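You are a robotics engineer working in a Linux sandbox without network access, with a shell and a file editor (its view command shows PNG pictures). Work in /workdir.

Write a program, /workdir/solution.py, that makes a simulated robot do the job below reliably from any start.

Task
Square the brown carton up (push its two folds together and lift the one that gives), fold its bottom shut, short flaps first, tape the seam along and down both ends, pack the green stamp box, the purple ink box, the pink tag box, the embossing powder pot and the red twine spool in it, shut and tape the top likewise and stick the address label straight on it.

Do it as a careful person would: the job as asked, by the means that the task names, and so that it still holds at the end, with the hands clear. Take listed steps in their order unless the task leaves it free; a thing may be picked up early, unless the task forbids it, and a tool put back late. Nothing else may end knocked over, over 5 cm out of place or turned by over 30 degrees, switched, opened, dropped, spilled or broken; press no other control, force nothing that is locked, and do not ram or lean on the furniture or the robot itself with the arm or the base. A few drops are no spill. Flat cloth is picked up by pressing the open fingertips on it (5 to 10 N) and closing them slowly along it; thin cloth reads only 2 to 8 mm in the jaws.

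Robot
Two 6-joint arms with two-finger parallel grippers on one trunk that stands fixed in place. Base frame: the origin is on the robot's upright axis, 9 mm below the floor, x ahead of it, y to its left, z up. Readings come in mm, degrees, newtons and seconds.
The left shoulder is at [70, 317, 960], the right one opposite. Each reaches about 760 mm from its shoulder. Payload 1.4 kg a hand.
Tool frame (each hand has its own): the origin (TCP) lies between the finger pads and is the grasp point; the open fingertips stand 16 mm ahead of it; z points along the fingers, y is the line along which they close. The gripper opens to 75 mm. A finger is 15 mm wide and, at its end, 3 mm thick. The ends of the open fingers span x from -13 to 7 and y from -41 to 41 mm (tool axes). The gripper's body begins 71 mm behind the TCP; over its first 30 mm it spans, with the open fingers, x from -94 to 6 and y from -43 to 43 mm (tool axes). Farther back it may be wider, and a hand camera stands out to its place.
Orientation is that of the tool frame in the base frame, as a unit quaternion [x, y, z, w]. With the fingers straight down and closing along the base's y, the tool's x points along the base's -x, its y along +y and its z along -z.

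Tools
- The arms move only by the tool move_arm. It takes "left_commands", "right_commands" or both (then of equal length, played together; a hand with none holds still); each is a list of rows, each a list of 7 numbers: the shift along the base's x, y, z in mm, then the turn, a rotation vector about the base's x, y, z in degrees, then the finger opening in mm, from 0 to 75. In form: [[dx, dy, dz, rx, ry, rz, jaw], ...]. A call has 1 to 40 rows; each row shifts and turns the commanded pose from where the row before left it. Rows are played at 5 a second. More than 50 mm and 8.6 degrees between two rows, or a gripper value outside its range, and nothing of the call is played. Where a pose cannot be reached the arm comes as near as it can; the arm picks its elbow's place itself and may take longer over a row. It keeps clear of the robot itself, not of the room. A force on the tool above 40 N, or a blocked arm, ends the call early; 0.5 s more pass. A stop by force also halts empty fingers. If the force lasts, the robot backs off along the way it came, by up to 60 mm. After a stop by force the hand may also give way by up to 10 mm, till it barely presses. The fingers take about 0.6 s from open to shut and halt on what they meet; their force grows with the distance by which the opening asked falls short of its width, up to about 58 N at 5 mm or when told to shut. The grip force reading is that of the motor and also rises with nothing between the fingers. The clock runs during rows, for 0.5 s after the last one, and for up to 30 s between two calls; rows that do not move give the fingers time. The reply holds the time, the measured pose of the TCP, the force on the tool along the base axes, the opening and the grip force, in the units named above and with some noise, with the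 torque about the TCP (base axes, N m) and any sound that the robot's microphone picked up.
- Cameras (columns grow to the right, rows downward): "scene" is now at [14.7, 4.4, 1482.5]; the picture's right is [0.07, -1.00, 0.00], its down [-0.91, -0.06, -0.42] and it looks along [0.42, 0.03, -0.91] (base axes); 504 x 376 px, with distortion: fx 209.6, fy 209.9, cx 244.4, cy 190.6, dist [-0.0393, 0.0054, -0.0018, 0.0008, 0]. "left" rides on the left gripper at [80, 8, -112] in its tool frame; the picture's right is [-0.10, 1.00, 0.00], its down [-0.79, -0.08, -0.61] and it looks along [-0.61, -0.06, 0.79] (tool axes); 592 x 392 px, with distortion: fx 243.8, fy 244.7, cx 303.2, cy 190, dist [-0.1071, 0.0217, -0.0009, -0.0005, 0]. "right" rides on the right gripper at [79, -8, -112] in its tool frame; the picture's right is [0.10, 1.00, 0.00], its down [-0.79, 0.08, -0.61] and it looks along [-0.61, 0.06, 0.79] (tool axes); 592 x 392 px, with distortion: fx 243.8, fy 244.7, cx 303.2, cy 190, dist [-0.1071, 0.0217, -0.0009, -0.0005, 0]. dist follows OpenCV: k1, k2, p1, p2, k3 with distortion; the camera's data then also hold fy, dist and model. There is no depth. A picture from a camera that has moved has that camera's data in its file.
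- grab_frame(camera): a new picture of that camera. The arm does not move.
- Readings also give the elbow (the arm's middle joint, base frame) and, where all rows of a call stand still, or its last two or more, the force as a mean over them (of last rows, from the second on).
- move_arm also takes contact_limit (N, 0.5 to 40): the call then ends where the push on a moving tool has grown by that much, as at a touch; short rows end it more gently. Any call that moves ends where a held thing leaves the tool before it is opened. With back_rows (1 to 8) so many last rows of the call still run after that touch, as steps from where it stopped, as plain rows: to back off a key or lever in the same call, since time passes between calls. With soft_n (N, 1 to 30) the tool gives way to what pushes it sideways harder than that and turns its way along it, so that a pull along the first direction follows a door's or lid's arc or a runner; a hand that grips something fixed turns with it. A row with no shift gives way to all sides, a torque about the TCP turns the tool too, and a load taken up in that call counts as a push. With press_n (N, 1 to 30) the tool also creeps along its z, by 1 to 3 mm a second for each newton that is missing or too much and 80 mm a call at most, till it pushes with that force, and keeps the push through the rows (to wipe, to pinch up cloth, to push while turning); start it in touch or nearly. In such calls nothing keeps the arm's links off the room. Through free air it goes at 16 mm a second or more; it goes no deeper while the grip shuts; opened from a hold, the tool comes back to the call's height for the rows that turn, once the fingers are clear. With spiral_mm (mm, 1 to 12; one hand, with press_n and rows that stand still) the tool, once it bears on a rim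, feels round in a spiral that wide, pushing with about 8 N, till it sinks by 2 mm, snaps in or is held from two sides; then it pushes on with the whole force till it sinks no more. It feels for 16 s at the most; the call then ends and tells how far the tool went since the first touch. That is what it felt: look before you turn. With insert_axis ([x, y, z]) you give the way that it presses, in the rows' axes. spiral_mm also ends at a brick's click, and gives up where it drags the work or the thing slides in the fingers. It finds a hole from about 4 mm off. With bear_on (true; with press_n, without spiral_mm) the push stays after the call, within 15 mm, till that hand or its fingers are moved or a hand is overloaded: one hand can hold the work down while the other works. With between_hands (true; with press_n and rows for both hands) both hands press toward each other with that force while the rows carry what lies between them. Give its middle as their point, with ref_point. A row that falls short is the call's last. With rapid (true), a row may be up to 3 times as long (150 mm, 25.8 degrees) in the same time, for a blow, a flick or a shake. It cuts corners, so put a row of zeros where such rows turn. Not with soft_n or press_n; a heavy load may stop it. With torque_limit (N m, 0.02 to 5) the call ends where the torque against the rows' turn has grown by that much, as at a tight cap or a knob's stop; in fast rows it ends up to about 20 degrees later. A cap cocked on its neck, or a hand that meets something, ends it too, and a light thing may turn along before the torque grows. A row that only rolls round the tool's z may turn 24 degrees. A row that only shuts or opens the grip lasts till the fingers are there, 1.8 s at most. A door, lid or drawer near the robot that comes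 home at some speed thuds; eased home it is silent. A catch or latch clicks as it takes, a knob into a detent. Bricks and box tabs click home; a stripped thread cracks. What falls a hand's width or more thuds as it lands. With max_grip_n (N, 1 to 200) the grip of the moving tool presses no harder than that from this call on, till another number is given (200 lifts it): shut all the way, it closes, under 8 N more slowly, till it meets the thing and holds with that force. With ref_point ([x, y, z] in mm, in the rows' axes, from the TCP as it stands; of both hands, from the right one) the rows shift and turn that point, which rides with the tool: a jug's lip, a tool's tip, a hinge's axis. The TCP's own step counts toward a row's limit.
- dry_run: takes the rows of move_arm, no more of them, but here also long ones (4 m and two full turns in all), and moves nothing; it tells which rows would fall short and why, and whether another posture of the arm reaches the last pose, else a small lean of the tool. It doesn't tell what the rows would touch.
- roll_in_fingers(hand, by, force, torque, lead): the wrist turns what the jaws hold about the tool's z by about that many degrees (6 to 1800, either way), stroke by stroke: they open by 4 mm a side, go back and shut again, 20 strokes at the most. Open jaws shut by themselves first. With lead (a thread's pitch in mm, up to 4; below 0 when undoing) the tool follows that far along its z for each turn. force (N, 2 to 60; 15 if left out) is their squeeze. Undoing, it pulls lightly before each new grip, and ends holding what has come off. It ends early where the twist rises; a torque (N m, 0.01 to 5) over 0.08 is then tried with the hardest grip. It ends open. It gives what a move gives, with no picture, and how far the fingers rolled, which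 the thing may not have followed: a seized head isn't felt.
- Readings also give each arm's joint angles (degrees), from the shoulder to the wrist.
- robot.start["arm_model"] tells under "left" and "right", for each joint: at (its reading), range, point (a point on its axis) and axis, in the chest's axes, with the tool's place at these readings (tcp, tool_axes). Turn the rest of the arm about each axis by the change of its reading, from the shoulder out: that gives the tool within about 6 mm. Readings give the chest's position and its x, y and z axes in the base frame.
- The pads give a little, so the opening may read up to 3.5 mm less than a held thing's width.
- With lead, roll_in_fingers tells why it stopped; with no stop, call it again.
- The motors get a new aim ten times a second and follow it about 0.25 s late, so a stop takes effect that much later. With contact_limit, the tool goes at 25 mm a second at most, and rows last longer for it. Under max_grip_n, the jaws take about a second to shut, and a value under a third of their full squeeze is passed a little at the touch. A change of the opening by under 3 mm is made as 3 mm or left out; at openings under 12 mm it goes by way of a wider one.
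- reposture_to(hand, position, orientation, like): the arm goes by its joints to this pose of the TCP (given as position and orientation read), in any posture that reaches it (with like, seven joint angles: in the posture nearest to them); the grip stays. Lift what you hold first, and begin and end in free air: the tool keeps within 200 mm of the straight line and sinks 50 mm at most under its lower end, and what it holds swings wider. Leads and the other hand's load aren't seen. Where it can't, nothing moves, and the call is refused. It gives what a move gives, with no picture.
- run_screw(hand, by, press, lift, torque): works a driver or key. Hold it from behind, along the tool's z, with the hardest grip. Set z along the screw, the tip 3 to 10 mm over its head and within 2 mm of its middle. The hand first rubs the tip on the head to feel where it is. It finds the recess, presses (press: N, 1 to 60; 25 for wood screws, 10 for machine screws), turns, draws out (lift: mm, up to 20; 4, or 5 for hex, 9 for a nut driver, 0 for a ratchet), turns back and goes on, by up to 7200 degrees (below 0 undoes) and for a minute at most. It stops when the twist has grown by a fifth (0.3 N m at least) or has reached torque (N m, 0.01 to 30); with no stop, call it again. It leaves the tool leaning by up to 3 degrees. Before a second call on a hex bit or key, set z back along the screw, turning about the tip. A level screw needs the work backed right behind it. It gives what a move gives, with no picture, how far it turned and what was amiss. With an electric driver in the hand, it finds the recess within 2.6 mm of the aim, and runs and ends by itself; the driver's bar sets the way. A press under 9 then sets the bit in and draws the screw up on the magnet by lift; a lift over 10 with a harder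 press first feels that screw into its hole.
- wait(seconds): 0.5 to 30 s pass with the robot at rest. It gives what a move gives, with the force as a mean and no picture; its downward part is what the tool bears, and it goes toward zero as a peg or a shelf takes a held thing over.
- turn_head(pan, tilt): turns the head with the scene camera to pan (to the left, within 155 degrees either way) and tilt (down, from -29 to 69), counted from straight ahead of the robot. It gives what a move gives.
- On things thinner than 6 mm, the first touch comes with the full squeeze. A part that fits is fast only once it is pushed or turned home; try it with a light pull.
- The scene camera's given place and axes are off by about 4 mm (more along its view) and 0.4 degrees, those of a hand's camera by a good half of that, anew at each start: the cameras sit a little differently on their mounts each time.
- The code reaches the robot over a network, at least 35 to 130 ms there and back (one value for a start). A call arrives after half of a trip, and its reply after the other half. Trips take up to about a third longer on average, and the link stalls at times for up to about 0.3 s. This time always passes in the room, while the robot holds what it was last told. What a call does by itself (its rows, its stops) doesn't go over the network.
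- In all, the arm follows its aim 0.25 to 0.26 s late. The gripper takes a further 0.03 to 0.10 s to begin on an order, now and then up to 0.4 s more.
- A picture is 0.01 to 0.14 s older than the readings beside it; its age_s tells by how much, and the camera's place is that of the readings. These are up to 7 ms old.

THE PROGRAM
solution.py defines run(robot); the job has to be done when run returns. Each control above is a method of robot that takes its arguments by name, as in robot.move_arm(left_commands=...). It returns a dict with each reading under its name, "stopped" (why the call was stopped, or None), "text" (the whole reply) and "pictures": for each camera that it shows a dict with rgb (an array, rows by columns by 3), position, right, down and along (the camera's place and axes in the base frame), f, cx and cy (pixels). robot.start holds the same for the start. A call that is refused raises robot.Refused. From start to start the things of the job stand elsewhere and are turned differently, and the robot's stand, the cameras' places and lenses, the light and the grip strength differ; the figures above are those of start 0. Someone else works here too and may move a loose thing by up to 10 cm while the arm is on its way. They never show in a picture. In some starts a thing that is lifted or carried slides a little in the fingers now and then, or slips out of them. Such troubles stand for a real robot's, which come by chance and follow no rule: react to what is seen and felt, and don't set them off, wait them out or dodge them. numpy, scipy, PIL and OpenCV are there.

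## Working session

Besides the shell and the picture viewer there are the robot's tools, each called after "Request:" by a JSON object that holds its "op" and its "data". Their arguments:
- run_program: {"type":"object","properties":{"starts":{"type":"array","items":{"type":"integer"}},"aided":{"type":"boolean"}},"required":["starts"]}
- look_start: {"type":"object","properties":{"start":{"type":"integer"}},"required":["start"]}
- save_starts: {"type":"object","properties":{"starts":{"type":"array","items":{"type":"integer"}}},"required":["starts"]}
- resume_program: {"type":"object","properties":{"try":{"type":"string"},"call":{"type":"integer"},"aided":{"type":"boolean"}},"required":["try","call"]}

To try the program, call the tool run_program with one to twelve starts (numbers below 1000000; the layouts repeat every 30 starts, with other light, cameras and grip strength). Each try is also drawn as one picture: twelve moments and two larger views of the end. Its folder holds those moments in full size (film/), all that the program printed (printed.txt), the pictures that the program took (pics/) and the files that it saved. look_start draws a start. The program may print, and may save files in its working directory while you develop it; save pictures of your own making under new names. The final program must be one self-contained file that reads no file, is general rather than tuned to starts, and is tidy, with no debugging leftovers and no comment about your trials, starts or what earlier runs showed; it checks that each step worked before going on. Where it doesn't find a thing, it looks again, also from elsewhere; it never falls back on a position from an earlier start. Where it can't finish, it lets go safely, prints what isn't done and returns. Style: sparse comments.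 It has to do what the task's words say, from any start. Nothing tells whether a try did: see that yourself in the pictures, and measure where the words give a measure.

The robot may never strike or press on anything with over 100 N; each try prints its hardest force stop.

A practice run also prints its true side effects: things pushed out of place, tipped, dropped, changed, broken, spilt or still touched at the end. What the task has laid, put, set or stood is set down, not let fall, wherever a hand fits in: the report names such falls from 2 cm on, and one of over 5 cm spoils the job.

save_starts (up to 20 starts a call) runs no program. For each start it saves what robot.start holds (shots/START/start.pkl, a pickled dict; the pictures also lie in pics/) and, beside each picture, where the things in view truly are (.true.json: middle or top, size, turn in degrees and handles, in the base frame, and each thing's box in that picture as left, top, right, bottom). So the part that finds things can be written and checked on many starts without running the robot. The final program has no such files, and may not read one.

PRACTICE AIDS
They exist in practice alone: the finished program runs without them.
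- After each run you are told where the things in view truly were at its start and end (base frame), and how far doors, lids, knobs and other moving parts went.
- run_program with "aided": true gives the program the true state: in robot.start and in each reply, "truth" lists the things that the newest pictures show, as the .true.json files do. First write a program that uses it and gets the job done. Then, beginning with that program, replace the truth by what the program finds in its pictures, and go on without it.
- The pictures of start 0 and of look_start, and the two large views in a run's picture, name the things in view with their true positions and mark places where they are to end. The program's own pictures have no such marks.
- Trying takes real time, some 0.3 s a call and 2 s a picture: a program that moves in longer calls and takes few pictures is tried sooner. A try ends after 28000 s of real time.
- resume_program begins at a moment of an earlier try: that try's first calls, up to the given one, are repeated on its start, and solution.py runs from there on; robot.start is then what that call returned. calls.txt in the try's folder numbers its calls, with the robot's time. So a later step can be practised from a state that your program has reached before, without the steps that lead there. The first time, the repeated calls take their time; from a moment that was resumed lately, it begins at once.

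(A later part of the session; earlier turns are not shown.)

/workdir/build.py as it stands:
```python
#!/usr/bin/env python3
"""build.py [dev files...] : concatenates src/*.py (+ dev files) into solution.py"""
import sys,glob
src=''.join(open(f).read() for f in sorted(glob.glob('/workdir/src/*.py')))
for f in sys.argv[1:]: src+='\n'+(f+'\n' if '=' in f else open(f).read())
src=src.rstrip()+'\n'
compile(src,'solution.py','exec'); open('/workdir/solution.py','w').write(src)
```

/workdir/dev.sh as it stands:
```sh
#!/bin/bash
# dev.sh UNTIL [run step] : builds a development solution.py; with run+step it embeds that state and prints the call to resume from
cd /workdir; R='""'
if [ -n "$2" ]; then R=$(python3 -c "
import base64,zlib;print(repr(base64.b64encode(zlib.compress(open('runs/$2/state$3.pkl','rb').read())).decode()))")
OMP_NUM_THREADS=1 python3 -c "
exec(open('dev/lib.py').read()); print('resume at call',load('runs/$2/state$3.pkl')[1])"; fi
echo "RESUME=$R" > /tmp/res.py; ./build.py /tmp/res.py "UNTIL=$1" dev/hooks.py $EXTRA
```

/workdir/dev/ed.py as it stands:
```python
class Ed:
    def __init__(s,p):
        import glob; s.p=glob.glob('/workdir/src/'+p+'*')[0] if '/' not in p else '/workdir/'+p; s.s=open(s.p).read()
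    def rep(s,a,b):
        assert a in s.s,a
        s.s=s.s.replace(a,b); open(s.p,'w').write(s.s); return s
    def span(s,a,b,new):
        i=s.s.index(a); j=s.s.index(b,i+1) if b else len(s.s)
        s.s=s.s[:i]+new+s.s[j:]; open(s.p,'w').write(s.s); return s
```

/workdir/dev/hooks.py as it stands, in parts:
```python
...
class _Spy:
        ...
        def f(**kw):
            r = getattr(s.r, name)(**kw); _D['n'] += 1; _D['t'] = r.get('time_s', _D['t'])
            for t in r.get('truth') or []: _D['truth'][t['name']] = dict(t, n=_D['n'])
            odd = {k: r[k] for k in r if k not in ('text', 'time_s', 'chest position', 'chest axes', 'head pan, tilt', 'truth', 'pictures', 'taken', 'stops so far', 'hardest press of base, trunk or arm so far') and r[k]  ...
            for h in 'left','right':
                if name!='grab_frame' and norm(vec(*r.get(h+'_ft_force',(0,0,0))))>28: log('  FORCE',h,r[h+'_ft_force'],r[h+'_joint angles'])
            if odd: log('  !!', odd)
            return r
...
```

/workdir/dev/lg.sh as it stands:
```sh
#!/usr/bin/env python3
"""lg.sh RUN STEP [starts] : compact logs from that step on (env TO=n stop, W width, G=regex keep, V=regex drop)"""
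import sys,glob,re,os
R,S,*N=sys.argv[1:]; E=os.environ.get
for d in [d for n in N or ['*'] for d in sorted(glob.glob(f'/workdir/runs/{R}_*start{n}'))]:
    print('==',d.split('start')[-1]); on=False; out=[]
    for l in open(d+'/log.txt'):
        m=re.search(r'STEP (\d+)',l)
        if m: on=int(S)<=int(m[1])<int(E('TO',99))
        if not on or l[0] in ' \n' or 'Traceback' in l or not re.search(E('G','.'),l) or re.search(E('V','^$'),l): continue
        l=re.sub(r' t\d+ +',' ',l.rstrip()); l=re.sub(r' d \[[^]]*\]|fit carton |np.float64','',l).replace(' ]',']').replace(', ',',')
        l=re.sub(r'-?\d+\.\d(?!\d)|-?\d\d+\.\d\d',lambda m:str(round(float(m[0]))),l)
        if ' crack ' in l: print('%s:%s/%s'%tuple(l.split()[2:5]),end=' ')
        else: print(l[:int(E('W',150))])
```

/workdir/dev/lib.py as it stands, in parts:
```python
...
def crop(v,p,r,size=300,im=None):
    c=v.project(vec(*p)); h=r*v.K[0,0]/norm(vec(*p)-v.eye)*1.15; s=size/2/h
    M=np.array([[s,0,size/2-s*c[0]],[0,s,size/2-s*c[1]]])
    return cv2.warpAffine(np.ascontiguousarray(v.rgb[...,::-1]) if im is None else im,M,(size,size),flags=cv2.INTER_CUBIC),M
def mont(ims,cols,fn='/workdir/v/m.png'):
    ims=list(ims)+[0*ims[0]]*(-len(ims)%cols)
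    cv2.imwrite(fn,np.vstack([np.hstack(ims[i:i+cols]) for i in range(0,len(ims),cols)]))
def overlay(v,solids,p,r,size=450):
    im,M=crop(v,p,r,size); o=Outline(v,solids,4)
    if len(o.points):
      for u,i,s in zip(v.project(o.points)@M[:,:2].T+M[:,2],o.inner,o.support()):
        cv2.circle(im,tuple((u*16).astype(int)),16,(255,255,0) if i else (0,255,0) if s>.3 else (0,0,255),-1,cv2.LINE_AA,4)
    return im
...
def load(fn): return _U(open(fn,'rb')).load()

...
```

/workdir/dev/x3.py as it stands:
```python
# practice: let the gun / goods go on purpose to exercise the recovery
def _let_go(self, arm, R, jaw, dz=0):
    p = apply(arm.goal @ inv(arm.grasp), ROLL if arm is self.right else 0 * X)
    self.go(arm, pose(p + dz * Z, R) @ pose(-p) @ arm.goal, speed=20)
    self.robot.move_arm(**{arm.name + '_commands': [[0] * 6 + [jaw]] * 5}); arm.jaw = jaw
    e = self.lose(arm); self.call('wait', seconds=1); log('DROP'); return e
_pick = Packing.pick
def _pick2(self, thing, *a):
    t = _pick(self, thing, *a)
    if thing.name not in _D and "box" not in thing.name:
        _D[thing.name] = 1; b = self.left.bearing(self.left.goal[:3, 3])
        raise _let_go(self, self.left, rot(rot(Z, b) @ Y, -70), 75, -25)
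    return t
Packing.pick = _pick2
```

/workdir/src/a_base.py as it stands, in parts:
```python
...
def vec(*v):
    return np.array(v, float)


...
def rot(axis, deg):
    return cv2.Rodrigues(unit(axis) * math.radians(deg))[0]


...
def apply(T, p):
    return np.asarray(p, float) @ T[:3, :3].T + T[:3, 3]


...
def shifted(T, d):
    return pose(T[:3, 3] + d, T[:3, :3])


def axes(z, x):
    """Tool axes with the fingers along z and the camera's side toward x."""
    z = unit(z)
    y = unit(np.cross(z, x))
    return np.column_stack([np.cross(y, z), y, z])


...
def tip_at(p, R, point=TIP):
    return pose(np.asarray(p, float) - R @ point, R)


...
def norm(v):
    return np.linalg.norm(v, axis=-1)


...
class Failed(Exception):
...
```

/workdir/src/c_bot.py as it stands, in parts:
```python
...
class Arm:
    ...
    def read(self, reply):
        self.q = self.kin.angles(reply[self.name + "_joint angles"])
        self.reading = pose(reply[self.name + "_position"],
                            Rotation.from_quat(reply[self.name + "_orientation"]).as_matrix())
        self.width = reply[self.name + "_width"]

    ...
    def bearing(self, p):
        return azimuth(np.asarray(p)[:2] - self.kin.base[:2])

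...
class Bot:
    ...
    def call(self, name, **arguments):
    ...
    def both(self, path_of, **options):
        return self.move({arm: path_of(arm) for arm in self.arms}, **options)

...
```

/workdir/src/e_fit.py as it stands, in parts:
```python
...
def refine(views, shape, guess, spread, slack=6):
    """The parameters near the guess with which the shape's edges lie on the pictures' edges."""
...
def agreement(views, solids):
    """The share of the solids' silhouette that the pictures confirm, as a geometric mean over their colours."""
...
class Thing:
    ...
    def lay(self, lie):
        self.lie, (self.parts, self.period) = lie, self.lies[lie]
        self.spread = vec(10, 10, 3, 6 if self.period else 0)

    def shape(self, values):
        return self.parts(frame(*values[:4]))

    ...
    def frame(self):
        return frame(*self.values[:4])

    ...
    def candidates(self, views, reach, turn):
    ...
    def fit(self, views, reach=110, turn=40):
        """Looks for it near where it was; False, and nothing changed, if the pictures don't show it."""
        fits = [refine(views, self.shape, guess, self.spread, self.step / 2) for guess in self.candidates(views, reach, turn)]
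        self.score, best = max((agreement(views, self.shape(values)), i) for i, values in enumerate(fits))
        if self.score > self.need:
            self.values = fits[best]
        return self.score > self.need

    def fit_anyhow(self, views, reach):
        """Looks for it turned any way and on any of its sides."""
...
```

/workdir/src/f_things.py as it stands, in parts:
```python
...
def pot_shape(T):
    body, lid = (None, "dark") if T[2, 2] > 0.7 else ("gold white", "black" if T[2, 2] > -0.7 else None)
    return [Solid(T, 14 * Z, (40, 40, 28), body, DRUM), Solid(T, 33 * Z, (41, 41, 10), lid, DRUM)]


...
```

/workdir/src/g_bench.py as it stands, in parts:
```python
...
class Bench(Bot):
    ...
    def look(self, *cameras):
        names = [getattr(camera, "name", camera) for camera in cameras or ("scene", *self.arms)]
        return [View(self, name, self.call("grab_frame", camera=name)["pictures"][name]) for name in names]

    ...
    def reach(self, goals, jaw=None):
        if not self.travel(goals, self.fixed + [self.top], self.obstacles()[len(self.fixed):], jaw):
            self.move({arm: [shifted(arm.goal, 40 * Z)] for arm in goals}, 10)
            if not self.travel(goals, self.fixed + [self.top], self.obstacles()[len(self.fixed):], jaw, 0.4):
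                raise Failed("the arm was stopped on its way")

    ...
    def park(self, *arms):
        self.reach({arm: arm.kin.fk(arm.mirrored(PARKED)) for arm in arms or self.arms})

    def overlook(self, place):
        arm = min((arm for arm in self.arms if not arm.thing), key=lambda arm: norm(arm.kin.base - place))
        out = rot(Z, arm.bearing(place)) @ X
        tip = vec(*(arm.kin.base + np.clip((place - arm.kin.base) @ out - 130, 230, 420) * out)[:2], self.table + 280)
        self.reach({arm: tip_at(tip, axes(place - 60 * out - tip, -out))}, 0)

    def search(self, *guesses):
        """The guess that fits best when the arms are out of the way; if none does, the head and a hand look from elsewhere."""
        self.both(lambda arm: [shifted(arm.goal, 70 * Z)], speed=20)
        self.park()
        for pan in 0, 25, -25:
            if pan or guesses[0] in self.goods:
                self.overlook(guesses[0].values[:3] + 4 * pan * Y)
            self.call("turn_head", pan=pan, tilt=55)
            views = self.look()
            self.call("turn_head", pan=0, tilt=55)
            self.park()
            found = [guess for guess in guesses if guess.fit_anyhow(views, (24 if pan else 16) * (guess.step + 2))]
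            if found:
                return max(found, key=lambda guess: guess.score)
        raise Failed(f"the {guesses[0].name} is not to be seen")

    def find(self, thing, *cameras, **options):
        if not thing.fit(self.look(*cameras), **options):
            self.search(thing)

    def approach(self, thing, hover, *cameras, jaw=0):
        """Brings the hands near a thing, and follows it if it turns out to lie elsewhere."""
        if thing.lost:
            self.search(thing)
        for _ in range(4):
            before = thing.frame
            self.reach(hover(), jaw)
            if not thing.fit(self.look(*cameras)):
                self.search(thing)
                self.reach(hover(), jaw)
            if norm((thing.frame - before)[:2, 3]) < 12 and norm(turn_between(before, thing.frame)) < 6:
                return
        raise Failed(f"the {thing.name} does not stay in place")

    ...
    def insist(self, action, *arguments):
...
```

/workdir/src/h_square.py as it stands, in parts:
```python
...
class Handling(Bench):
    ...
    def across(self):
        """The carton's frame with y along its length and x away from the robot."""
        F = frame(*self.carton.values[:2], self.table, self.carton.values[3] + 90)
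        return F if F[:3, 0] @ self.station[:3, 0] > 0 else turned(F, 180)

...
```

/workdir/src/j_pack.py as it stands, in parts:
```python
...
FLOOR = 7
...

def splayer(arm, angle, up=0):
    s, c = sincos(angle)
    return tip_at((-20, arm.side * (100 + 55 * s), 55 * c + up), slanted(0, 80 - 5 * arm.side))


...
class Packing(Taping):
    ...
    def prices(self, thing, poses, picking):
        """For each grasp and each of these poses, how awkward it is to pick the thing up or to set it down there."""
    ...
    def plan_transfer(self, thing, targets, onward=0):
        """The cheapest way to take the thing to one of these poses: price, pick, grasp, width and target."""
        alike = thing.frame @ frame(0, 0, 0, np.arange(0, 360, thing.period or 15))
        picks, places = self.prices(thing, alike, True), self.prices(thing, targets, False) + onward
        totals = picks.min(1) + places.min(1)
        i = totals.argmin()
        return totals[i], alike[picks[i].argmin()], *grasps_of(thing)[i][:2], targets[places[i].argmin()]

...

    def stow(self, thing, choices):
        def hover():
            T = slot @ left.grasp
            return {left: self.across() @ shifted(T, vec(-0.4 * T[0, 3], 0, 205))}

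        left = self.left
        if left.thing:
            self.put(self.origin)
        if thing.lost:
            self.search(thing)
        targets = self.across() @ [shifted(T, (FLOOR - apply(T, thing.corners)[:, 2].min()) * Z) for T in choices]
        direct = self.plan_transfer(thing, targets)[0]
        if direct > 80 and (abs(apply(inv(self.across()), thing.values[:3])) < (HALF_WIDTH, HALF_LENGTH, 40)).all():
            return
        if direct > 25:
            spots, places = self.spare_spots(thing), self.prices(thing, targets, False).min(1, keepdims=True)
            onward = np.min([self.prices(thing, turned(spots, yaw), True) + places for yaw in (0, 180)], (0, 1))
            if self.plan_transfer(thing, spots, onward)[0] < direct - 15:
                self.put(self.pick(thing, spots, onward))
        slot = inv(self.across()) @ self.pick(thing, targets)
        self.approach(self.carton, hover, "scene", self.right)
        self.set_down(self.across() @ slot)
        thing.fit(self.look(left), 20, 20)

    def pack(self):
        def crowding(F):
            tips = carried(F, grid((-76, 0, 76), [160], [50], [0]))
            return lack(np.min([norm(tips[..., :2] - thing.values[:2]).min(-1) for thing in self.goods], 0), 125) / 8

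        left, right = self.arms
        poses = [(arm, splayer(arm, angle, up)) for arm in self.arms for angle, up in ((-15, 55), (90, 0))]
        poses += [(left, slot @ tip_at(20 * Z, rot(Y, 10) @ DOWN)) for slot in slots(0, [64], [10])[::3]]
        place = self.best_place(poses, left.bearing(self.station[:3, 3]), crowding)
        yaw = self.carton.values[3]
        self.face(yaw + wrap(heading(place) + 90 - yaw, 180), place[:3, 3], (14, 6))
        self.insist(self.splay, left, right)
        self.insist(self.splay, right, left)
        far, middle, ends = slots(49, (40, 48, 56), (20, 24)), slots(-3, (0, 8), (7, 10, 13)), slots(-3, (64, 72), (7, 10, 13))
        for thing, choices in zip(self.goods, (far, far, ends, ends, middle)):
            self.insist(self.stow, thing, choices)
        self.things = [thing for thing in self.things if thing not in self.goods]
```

Request:
{"op": "resume_program", "data": {"try": "069_start46", "call": 318, "aided": true}}

```text
start 46: the program ran to its end; ended at 873 s after 137 calls; force stops 0; side effects: embossing powder pot was let fall 4 cm into its place; picture: runs/071_start46/film.png
truly, at the start (base frame, mm): brown carton middle [480.0, -71.0, 736.0], turned -105.0 degrees; green stamp box middle [617.0, 190.0, 755.0], turned -114.0 degrees; brown carton inside top [437.0, -59.0, 813.0], turned -105.0 degrees; purple ink box middle [536.0, 226.0, 753.0], turned -114.0 degrees; pink tag box middle [454.0, 262.0, 751.0], turned -114.0 degrees; embossing powder pot middle [545.0, 132.0, 759.0], turned -114.0 degrees; red twine spool middle [458.0, 170.0, 760.0], turned -114.0 degrees; brown carton back bottom flap middle [357.0, -193.0, 745.0], turned to 0.0 degrees (shut 90.0, open 0.0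); brown carton right bottom flap middle [353.0, -223.0, 739.0], turned to -0.0 degrees (shut 90.0, open 0.0); brown carton back wall middle [442.0, -216.0, 745.0], turned to 178.0 degrees (shut 90.0, open 0.0); brown carton front bottom flap middle [394.0, -48.0, 736.0], turned to 0.0 degrees (shut 90.0, open 0.0); brown carton left bottom flap middle [406.0, -20.0, 743.0], turned to 0.0 degrees (shut 90.0, open 0.0); brown carton back top flap middle [528.0, -238.0, 745.0], turned to 0.0 degrees (shut 90.0, open 0.0); brown carton left wall middle [488.0, -42.0, 743.0], turned to 2.0 degrees (shut 90.0, open 0.0); red tape gun middle [388.0, -388.0, 763.0], turned -3.0 degrees; brown carton front top flap middle [566.0, -93.0, 736.0], turned to 0.0 degrees (shut 90.0, open 0.0)
truly, at the end (base frame, mm): brown carton middle [377.0, -9.0, 787.0], turned 51.0 degrees; green stamp box middle [621.0, 188.0, 755.0], turned -113.0 degrees; brown carton inside top [436.0, -57.0, 742.0], turned 51.0 degrees; purple ink box middle [494.0, -56.0, 754.0], turned 50.0 degrees; pink tag box middle [443.0, -121.0, 752.0], turned -131.0 degrees; embossing powder pot middle [567.0, 182.0, 761.0], turned -2.0 degrees; red twine spool middle [462.0, 166.0, 760.0], turned -117.0 degrees; address label middle [364.0, -576.0, 810.0], turned -117.0 degrees; brown carton left top flap middle [352.0, -161.0, 860.0], turned to -45.6 degrees (shut 90.0, open 0.0); brown carton front top flap middle [377.0, -9.0, 876.0], turned to 0.4 degrees (shut 90.0, open 0.0); brown carton back top flap middle [496.0, -105.0, 876.0], turned to 0.6 degrees (shut 90.0, open 0.0)
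truly, parts that move: brown carton back bottom flap turns from 90 (shut) to 0 (open) degrees: 0 at the start, -1.3 to 90.5 on the way, 90 at the end; brown carton right bottom flap turns from 90 (shut) to 0 (open) degrees: -0 at the start, -0 to 97.6 on the way, 89.7 at the end; brown carton back wall turns from 90 (shut) to 0 (open) degrees: 178 at the start, 45 to 178 on the way, 90.4 at the end; brown carton front bottom flap turns from 90 (shut) to 0 (open) degrees: 0 at the start, -1.5 to 90.3 on the way, 90 at the end; brown carton left bottom flap turns from 90 (shut) to 0 (open) degrees: 0 at the start, 0 to 97.3 on the way, 89.7 at the end; brown carton back top flap turns from 90 (shut) to 0 (open) degrees: 0 at the start, -1.1 to 1.1 on the way, 0.6 at the end; brown carton left wall turns from 90 (shut) to 0 (open) degrees: 2 at the start, 2 to 135 on the way, 89.6 at the end; brown carton front top flap turns from 90 (shut) to 0 (open) degrees: 0 at the start, 0 to 5.3 on the way, 0.4 at the end
FAILED 6 455 Failed('the embossing powder pot is not to be seen')
```

```bash
cd /workdir && V="STEP|heard|carton|^$|k box" W=150 dev/lg.sh 071 6 | grep -v " NO 0.[01]" | grep -v "^[0-9]* ok" | head -70
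```

```text
== 46
318 place 740 [-12 0 0 0]
323 clamp [0 113 -1] [6 -108 2]
348 gripped 38 [2 0 1]
355 set [-5 0 -2] 38
360 fit pink tag box ok 0.60 [446 263 738 66] [([454,262,751],-114)]
360 plan pink tag box 0.22 [0 5 0] [49 -40 16]
365 gripped 41 [1 1 3]
372 set [-4 -0 0] 41
375 fit pink tag box ok 0.63 [436 -120 739 50] [([443,-121,752],-131)]
377 fit embossing powder pot ok 0.53 [537 134 738 66] [([546,132,759],-114)]
377 plan embossing powder pot 0.77 [0 15 0] [-3 64 10]
382 gripped 40 [-2 0 3]
386 DROP
386 TROUBLE the embossing powder pot slipped out of the fingers
395 fit embossing powder pot NO 0.20 [545 131 738 66] [([567,182,761],-2)]
395 fit embossing powder pot NO 0.31 [545 131 738 66] [([567,182,761],-2)]
395 fit embossing powder pot NO 0.26 [545 131 738 66] [([567,182,761],-2)]
402 fit embossing powder pot NO 0.22 [545 131 738 66] [([567,182,761],-2)]
402 fit embossing powder pot NO 0.31 [545 131 738 66] [([567,182,761],-2)]
402 fit embossing powder pot NO 0.27 [545 131 738 66] [([567,182,761],-2)]
409 fit embossing powder pot NO 0.35 [545 131 738 66] [([567,182,761],-2)]
409 fit embossing powder pot NO 0.28 [545 131 738 66] [([567,182,761],-2)]
409 TROUBLE the embossing powder pot is not to be seen
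418 fit embossing powder pot NO 0.21 [545 131 738 66] [([567,182,761],-2)]
418 fit embossing powder pot NO 0.35 [545 131 738 66] [([567,182,761],-2)]
418 fit embossing powder pot NO 0.27 [545 131 738 66] [([567,182,761],-2)]
425 fit embossing powder pot NO 0.23 [545 131 738 66] [([567,182,761],-2)]
425 fit embossing powder pot NO 0.32 [545 131 738 66] [([567,182,761],-2)]
425 fit embossing powder pot NO 0.26 [545 131 738 66] [([567,182,761],-2)]
432 fit embossing powder pot NO 0.31 [545 131 738 66] [([567,182,761],-2)]
432 fit embossing powder pot NO 0.26 [545 131 738 66] [([567,182,761],-2)]
432 TROUBLE the embossing powder pot is not to be seen
441 fit embossing powder pot NO 0.20 [545 131 738 66] [([567,182,761],-2)]
441 fit embossing powder pot NO 0.33 [545 131 738 66] [([567,182,761],-2)]
441 fit embossing powder pot NO 0.27 [545 131 738 66] [([567,182,761],-2)]
448 fit embossing powder pot NO 0.23 [545 131 738 66] [([567,182,761],-2)]
448 fit embossing powder pot NO 0.31 [545 131 738 66] [([567,182,761],-2)]
448 fit embossing powder pot NO 0.27 [545 131 738 66] [([567,182,761],-2)]
455 fit embossing powder pot NO 0.20 [545 131 738 66] [([567,182,761],-2)]
455 fit embossing powder pot NO 0.32 [545 131 738 66] [([567,182,761],-2)]
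455 fit embossing powder pot NO 0.30 [545 131 738 66] [([567,182,761],-2)]
455 TROUBLE the embossing powder pot is not to be seen
<run_path>.Failed: the embossing powder pot is not to be seen
```

```bash
cd /workdir && cat > dev/t62.py <<'E'
exec(open('/workdir/dev/lib.py').read())
th,before,views,a,kw=load('runs/071_start46/f395_embossing.pkl')
th.lay(1); ims=[]
th.values=before
for g in list(th.candidates(views,112,180))[1:]+[vec(559,183,738,88)]:
    r=refine(views,th.shape,g,th.spread,th.step/2); print(g,r,agreement(views,th.shape(r)),[agreement([v],th.shape(r)) for v in views])
for v in views[:2]: ims.append(overlay(v,th.shape(r),r[:3]+20*Z,60,300))
c=v.colours
ims.append(crop(v,r[:3]+20*Z,60,300,np.uint8(255*np.dstack([c['white'],c['gold'],c['black']])))[0])
mont(ims,3)
E
OMP_NUM_THREADS=1 python3 dev/t62.py
```

```text
[564.9 181.4 737.7  81.1] [567.7 181.4 738.7  81.9] 0.27457311263467915 [np.float64(0.20277266349890655), np.float64(0.3179701259551522), np.float64(0.11482843701619502)]
[574.9 186.4 737.7  96.1] [574.9 184.2 738.9  96.5] 0.30603504058287434 [np.float64(0.21213608483330187), np.float64(0.3345963209496617), np.float64(0.1799236240345474)]
[614.9 201.4 737.7 111.1] [613.7 198.6 736.8 112. ] 0.25069799407306 [np.float64(0.15277899723780478), np.float64(0.20627327448867497), np.float64(0.31704724308048066)]
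[559. 183. 738.  88.] [558.9 182.7 739.1  88.2] 0.3504241941713097 [np.float64(0.23481593238578446), np.float64(0.4449519092423209), np.float64(0.19660095162429364)]
```

View /workdir/v/m.png

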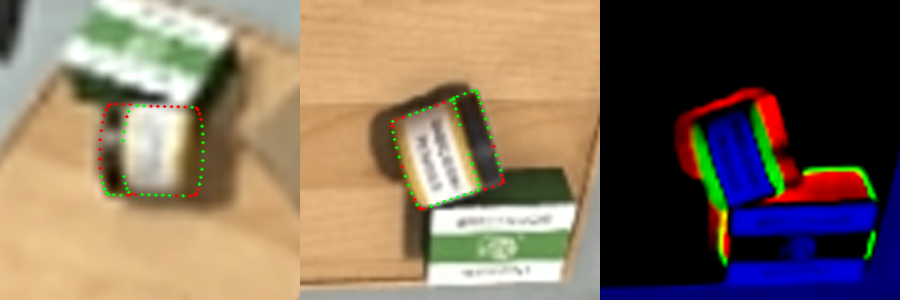

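```bash
cd /workdir && python3 - <<'E'
exec(open('/workdir/dev/ed.py').read())
Ed('f_').rep('"black" if','"black dark" if')
E
cat > dev/t61.py <<'E'
exec(open('/workdir/dev/lib.py').read())
for fn in sorted(glob.glob('runs/070_start43/f3[89]*_embossing.pkl')+glob.glob('runs/071_start46/f[34][90]*_embossing.pkl')):
    th,before,views,a,kw=load(fn); out=[]
    for lie in range(3):
        th.lay(lie); th.values=before; th.need=0; th.fit(views[1:2],112,180); out.append('%.2f %s'%(th.score,th.values.round()))
    print(fn[5:21],*out)
E
sed -i 's/th.need=0; //' dev/t61.py; OMP_NUM_THREADS=1 python3 dev/t61.py
```

```text
070_start43/f380 0.30 [595. 516. 736. -13.] 0.54 [ 559.  500.  735. -154.] 0.24 [595. 516. 736. -13.]
070_start43/f387 0.30 [595. 516. 736. -13.] 0.57 [ 559.  503.  735. -153.] 0.23 [595. 516. 736. -13.]
070_start43/f394 0.29 [595. 516. 736. -13.] 0.51 [ 559.  502.  736. -154.] 0.25 [595. 516. 736. -13.]Traceback (most recent call last):
  File "/workdir/dev/t61.py", line 5, in <module>
    th.lay(lie); th.values=before; th.fit(views[1:2],112,180); out.append('%.2f %s'%(th.score,th.values.round()))
                                   ~~~~~~^^^^^^^^^^^^^^^^^^^^
  File "/workdir/src/e_fit.py", line 223, in fit
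    fits = [refine(views, self.shape, guess, self.spread, self.step / 2) for guess in self.candidates(views, reach, turn)]
            ~~~~~~^^^^^^^^^^^^^^^^^^^^^^^^^^^^^^^^^^^^^^^^^^^^^^^^^^^^^^
  File "/workdir/src/e_fit.py", line 140, in refine
    slopes = 10 * np.array([np.concatenate([o.shift(moved) for o in outlines]) for moved in nudged]).T
                            ~~~~~~~~~~~~~~^^^^^^^^^^^^^^^^^^^^^^^^^^^^^^^^^^^^
ValueError: need at least one array to concatenate
```

```bash
cd /workdir && sed -i 's/out=\[\]$/out=[]\n    if len(views)<3: continue/' dev/t61.py; OMP_NUM_THREADS=1 python3 dev/t61.py | tail -3
python3 - <<'E'
exec(open('/workdir/dev/ed.py').read())
Ed('g_').span('''    def overlook(self, place):''','''    def find(self''','''    def overlook(self, place):
        """A picture of a place from the nearer free hand, high above it."""
        arm = min((arm for arm in self.arms if not arm.thing), key=lambda arm: norm(arm.kin.base - place))
        out = rot(Z, arm.bearing(place)) @ X
        tip = vec(*(arm.kin.base + np.clip((place - arm.kin.base) @ out - 130, 230, 420) * out)[:2], self.table + 280)
        self.reach({arm: tip_at(tip, axes(place - 60 * out - tip, -out))}, 0)
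        views = self.look(arm)
        self.park(arm)
        return views

    def search(self, *guesses):
        """The guess that fits best when the arms are out of the way; if none does, the head and a hand look from elsewhere."""
        self.both(lambda arm: [shifted(arm.goal, 70 * Z)], speed=20)
        self.park()
        small = guesses[0] in self.goods
        for pan in 0, 25, -25:
            views = self.overlook(guesses[0].values[:3] + 4 * pan * Y) if pan or small else []
            if not small:
                self.call("turn_head", pan=pan, tilt=55)
                views += self.look()
                self.call("turn_head", pan=0, tilt=55)
            found = [guess for guess in guesses if guess.fit_anyhow(views, (110 if small else 200) + 5 * abs(pan))]
            if found:
                return max(found, key=lambda guess: guess.score)
        raise Failed(f"the {guesses[0].name} is not to be seen")

''')
E
EXTRA=dev/x3.py ./dev.sh 6 069_start46 6
```

```text
071_start46/f395 0.30 [545. 131. 738.  66.] 0.48 [561. 183. 737.  87.] 0.30 [545. 131. 738.  66.]
071_start46/f402 0.19 [545. 131. 738.  66.] 0.51 [560. 182. 737.  84.] 0.25 [545. 131. 738.  66.]
071_start46/f409 0.29 [545. 131. 738.  66.] 0.47 [568. 182. 738.  80.] 0.36 [545. 131. 738.  66.]
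resume at call 318
```

Request:
{"op": "resume_program", "data": {"try": "069_start46", "call": 318, "aided": true}}

```text
start 46: the program ran to its end; ended at 806 s after 103 calls; force stops 0; side effects: embossing powder pot was let fall 4 cm into its place; picture: runs/072_start46/film.png
truly, at the start (base frame, mm): brown carton middle [480.0, -71.0, 736.0], turned -105.0 degrees; green stamp box middle [617.0, 190.0, 755.0], turned -114.0 degrees; brown carton inside top [437.0, -59.0, 813.0], turned -105.0 degrees; purple ink box middle [536.0, 226.0, 753.0], turned -114.0 degrees; pink tag box middle [454.0, 262.0, 751.0], turned -114.0 degrees; embossing powder pot middle [545.0, 132.0, 759.0], turned -114.0 degrees; red twine spool middle [458.0, 170.0, 760.0], turned -114.0 degrees; brown carton back bottom flap middle [357.0, -193.0, 745.0], turned to 0.0 degrees (shut 90.0, open 0.0); brown carton right bottom flap middle [353.0, -223.0, 739.0], turned to -0.0 degrees (shut 90.0, open 0.0); brown carton back wall middle [442.0, -216.0, 745.0], turned to 178.0 degrees (shut 90.0, open 0.0); brown carton front bottom flap middle [394.0, -48.0, 736.0], turned to 0.0 degrees (shut 90.0, open 0.0); brown carton left bottom flap middle [406.0, -20.0, 743.0], turned to 0.0 degrees (shut 90.0, open 0.0); brown carton back top flap middle [528.0, -238.0, 745.0], turned to 0.0 degrees (shut 90.0, open 0.0); brown carton left wall middle [488.0, -42.0, 743.0], turned to 2.0 degrees (shut 90.0, open 0.0); red tape gun middle [388.0, -388.0, 763.0], turned -3.0 degrees; brown carton front top flap middle [566.0, -93.0, 736.0], turned to 0.0 degrees (shut 90.0, open 0.0)
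truly, at the end (base frame, mm): brown carton middle [375.0, -4.0, 787.0], turned 50.0 degrees; green stamp box middle [639.0, 190.0, 755.0], turned -100.0 degrees; brown carton inside top [434.0, -53.0, 742.0], turned 50.0 degrees; purple ink box middle [492.0, -54.0, 754.0], turned 51.0 degrees; pink tag box middle [444.0, -119.0, 752.0], turned -130.0 degrees; embossing powder pot middle [583.0, 173.0, 761.0], turned -5.0 degrees; red twine spool middle [466.0, 169.0, 760.0], turned -115.0 degrees; address label middle [364.0, -576.0, 810.0], turned -117.0 degrees; order goods board middle [525.0, 192.0, 739.0], turned -114.0 degrees; brown carton right top flap middle [522.0, 52.0, 857.0], turned to -51.5 degrees (shut 90.0, open 0.0); brown carton right wall middle [503.0, 29.0, 787.0], turned to 89.6 degrees (shut 90.0, open 0.0); brown carton right bottom flap middle [478.0, 0.0, 740.0], turned to 89.7 degrees (shut 90.0, open 0.0); yellow t-shirt middle [819.0, 259.0, 757.0], its own corners (two of the hem, then the upper outer ends) [[784.0, 217.0, 736.0], [765.0, 282.0, 736.0], [799.0, 311.0, 735.0], [872.0, 169.0, 735.0]], the middle of its top edge [817.0, 289.0, 764.0], 29% lying open; brown carton front top flap middle [375.0, -5.0, 876.0], turned to 0.4 degrees (shut 90.0, open 0.0); brown carton front bottom flap middle [405.0, -29.0, 736.0], turned to 90.0 degrees (shut 90.0, open 0.0); brown carton back bottom flap middle [465.0, -78.0, 736.0], turned to 90.0 degrees (shut 90.0, open 0.0)
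truly, parts that move: brown carton back bottom flap turns from 90 (shut) to 0 (open) degrees: 0 at the start, 0 to 90.1 on the way, 90 at the end; brown carton right bottom flap turns from 90 (shut) to 0 (open) degrees: -0 at the start, -0 to 89.8 on the way, 89.7 at the end; brown carton back wall turns from 90 (shut) to 0 (open) degrees: 178 at the start, 90.4 to 178 on the way, 90.4 at the end; brown carton front bottom flap turns from 90 (shut) to 0 (open) degrees: 0 at the start, 0 to 90 on the way, 90 at the end; brown carton left bottom flap turns from 90 (shut) to 0 (open) degrees: 0 at the start, 0 to 89.8 on the way, 89.7 at the end; brown carton back top flap turns from 90 (shut) to 0 (open) degrees: 0 at the start, 0 to 0.6 on the way, 0.6 at the end; brown carton left wall turns from 90 (shut) to 0 (open) degrees: 2 at the start, 2 to 89.7 on the way, 89.6 at the end; brown carton front top flap turns from 90 (shut) to 0 (open) degrees: 0 at the start, 0 to 0.4 on the way, 0.4 at the end
FAILED 6 421 Failed('the embossing powder pot slipped out of the fingers')
```

```bash
cd /workdir && V="STEP|heard|carton|^$|[gk] box" W=150 dev/lg.sh 072 6 | grep -v " NO 0.[012]" | grep -v "^[0-9]* ok" | tail -n +9 | head -60
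```

```text
377 plan embossing powder pot 0.77 [0 15 0] [-3 64 10]
382 gripped 40 [-3 1 4]
386 DROP
386 TROUBLE the embossing powder pot slipped out of the fingers
391 fit embossing powder pot ok 0.46 [558 185 737 83] [([565,182,761],-6)]
391 fit embossing powder pot NO 0.32 [538 132 738 66] [([565,182,761],-6)]
393 fit embossing powder pot ok 0.57 [557 185 736 85] [([565,182,761],-6)]
393 plan embossing powder pot 303 [0 5 0] [-3 64 8]
400 TROUBLE the embossing powder pot cannot be gripped
402 fit embossing powder pot ok 0.57 [562 182 736 84] [([569,179,761],-10)]
402 plan embossing powder pot 346 [0 5 0] [-3 64 8]
409 TROUBLE the embossing powder pot cannot be gripped
411 fit embossing powder pot ok 0.47 [578 179 737 93] [([584,176,761],-7)]
413 fit embossing powder pot ok 0.56 [576 180 736 86] [([584,176,761],-7)]
415 fit embossing powder pot ok 0.55 [577 180 735 85] [([584,176,761],-7)]
415 plan embossing powder pot 391 [0 10 0] [-3 -64 8]
420 gripped 37 [2 -7 -12]
421 !! {'stopped': 'stopped in row 4 (left hand): the held thing left the tool; the commanded pose is now the measured one','stopped in row 4 (left ha
421 TROUBLE the embossing powder pot slipped out of the fingers
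<run_path>.Failed: the embossing powder pot slipped out of the fingers
```

```bash
cd /workdir && python3 - <<'E'
exec(open('/workdir/dev/ed.py').read())
e=Ed('j_')
e.rep('''def splayer(''','''def likenesses(thing):
    return thing.frame @ frame(0, 0, 0, np.arange(0, 360, thing.period or 15))


def splayer(''')
e.rep('''        alike = thing.frame @ frame(0, 0, 0, np.arange(0, 360, thing.period or 15))
''','''        alike = likenesses(thing)
''')
e.rep('''    def stow(self, thing, choices):
''','''    def stow(self, waiting):
        """Packs the first of the waiting goods that isn't hemmed in by another."""
''')
e.rep('''        if thing.lost:
            self.search(thing)
        targets = self.across() @ [shifted(T, (FLOOR - apply(T, thing.corners)[:, 2].min()) * Z) for T in choices]''','''        for thing in waiting:
            if thing.lost:
                self.search(thing)
        thing = min(waiting, key=lambda thing: self.prices(thing, likenesses(thing), True).min() > 150)
        targets = self.across() @ [shifted(T, (FLOOR - apply(T, thing.corners)[:, 2].min()) * Z) for T in waiting[thing]]''')
e.rep('''40)).all():
            return
''','''40)).all():
            del waiting[thing]
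            return
''')
e.rep('''        thing.fit(self.look(left), 20, 20)
''','''        thing.fit(self.look(left), 20, 20)
        del waiting[thing]
''')
e.rep('''        for thing, choices in zip(self.goods, (far, far, ends, ends, middle)):
            self.insist(self.stow, thing, choices)
''','''        waiting = dict(zip(self.goods, (far, far, ends, ends, middle)))
        while waiting:
            self.insist(self.stow, waiting)
''')
E
./dev.sh 9
```

```text
(no output)
```

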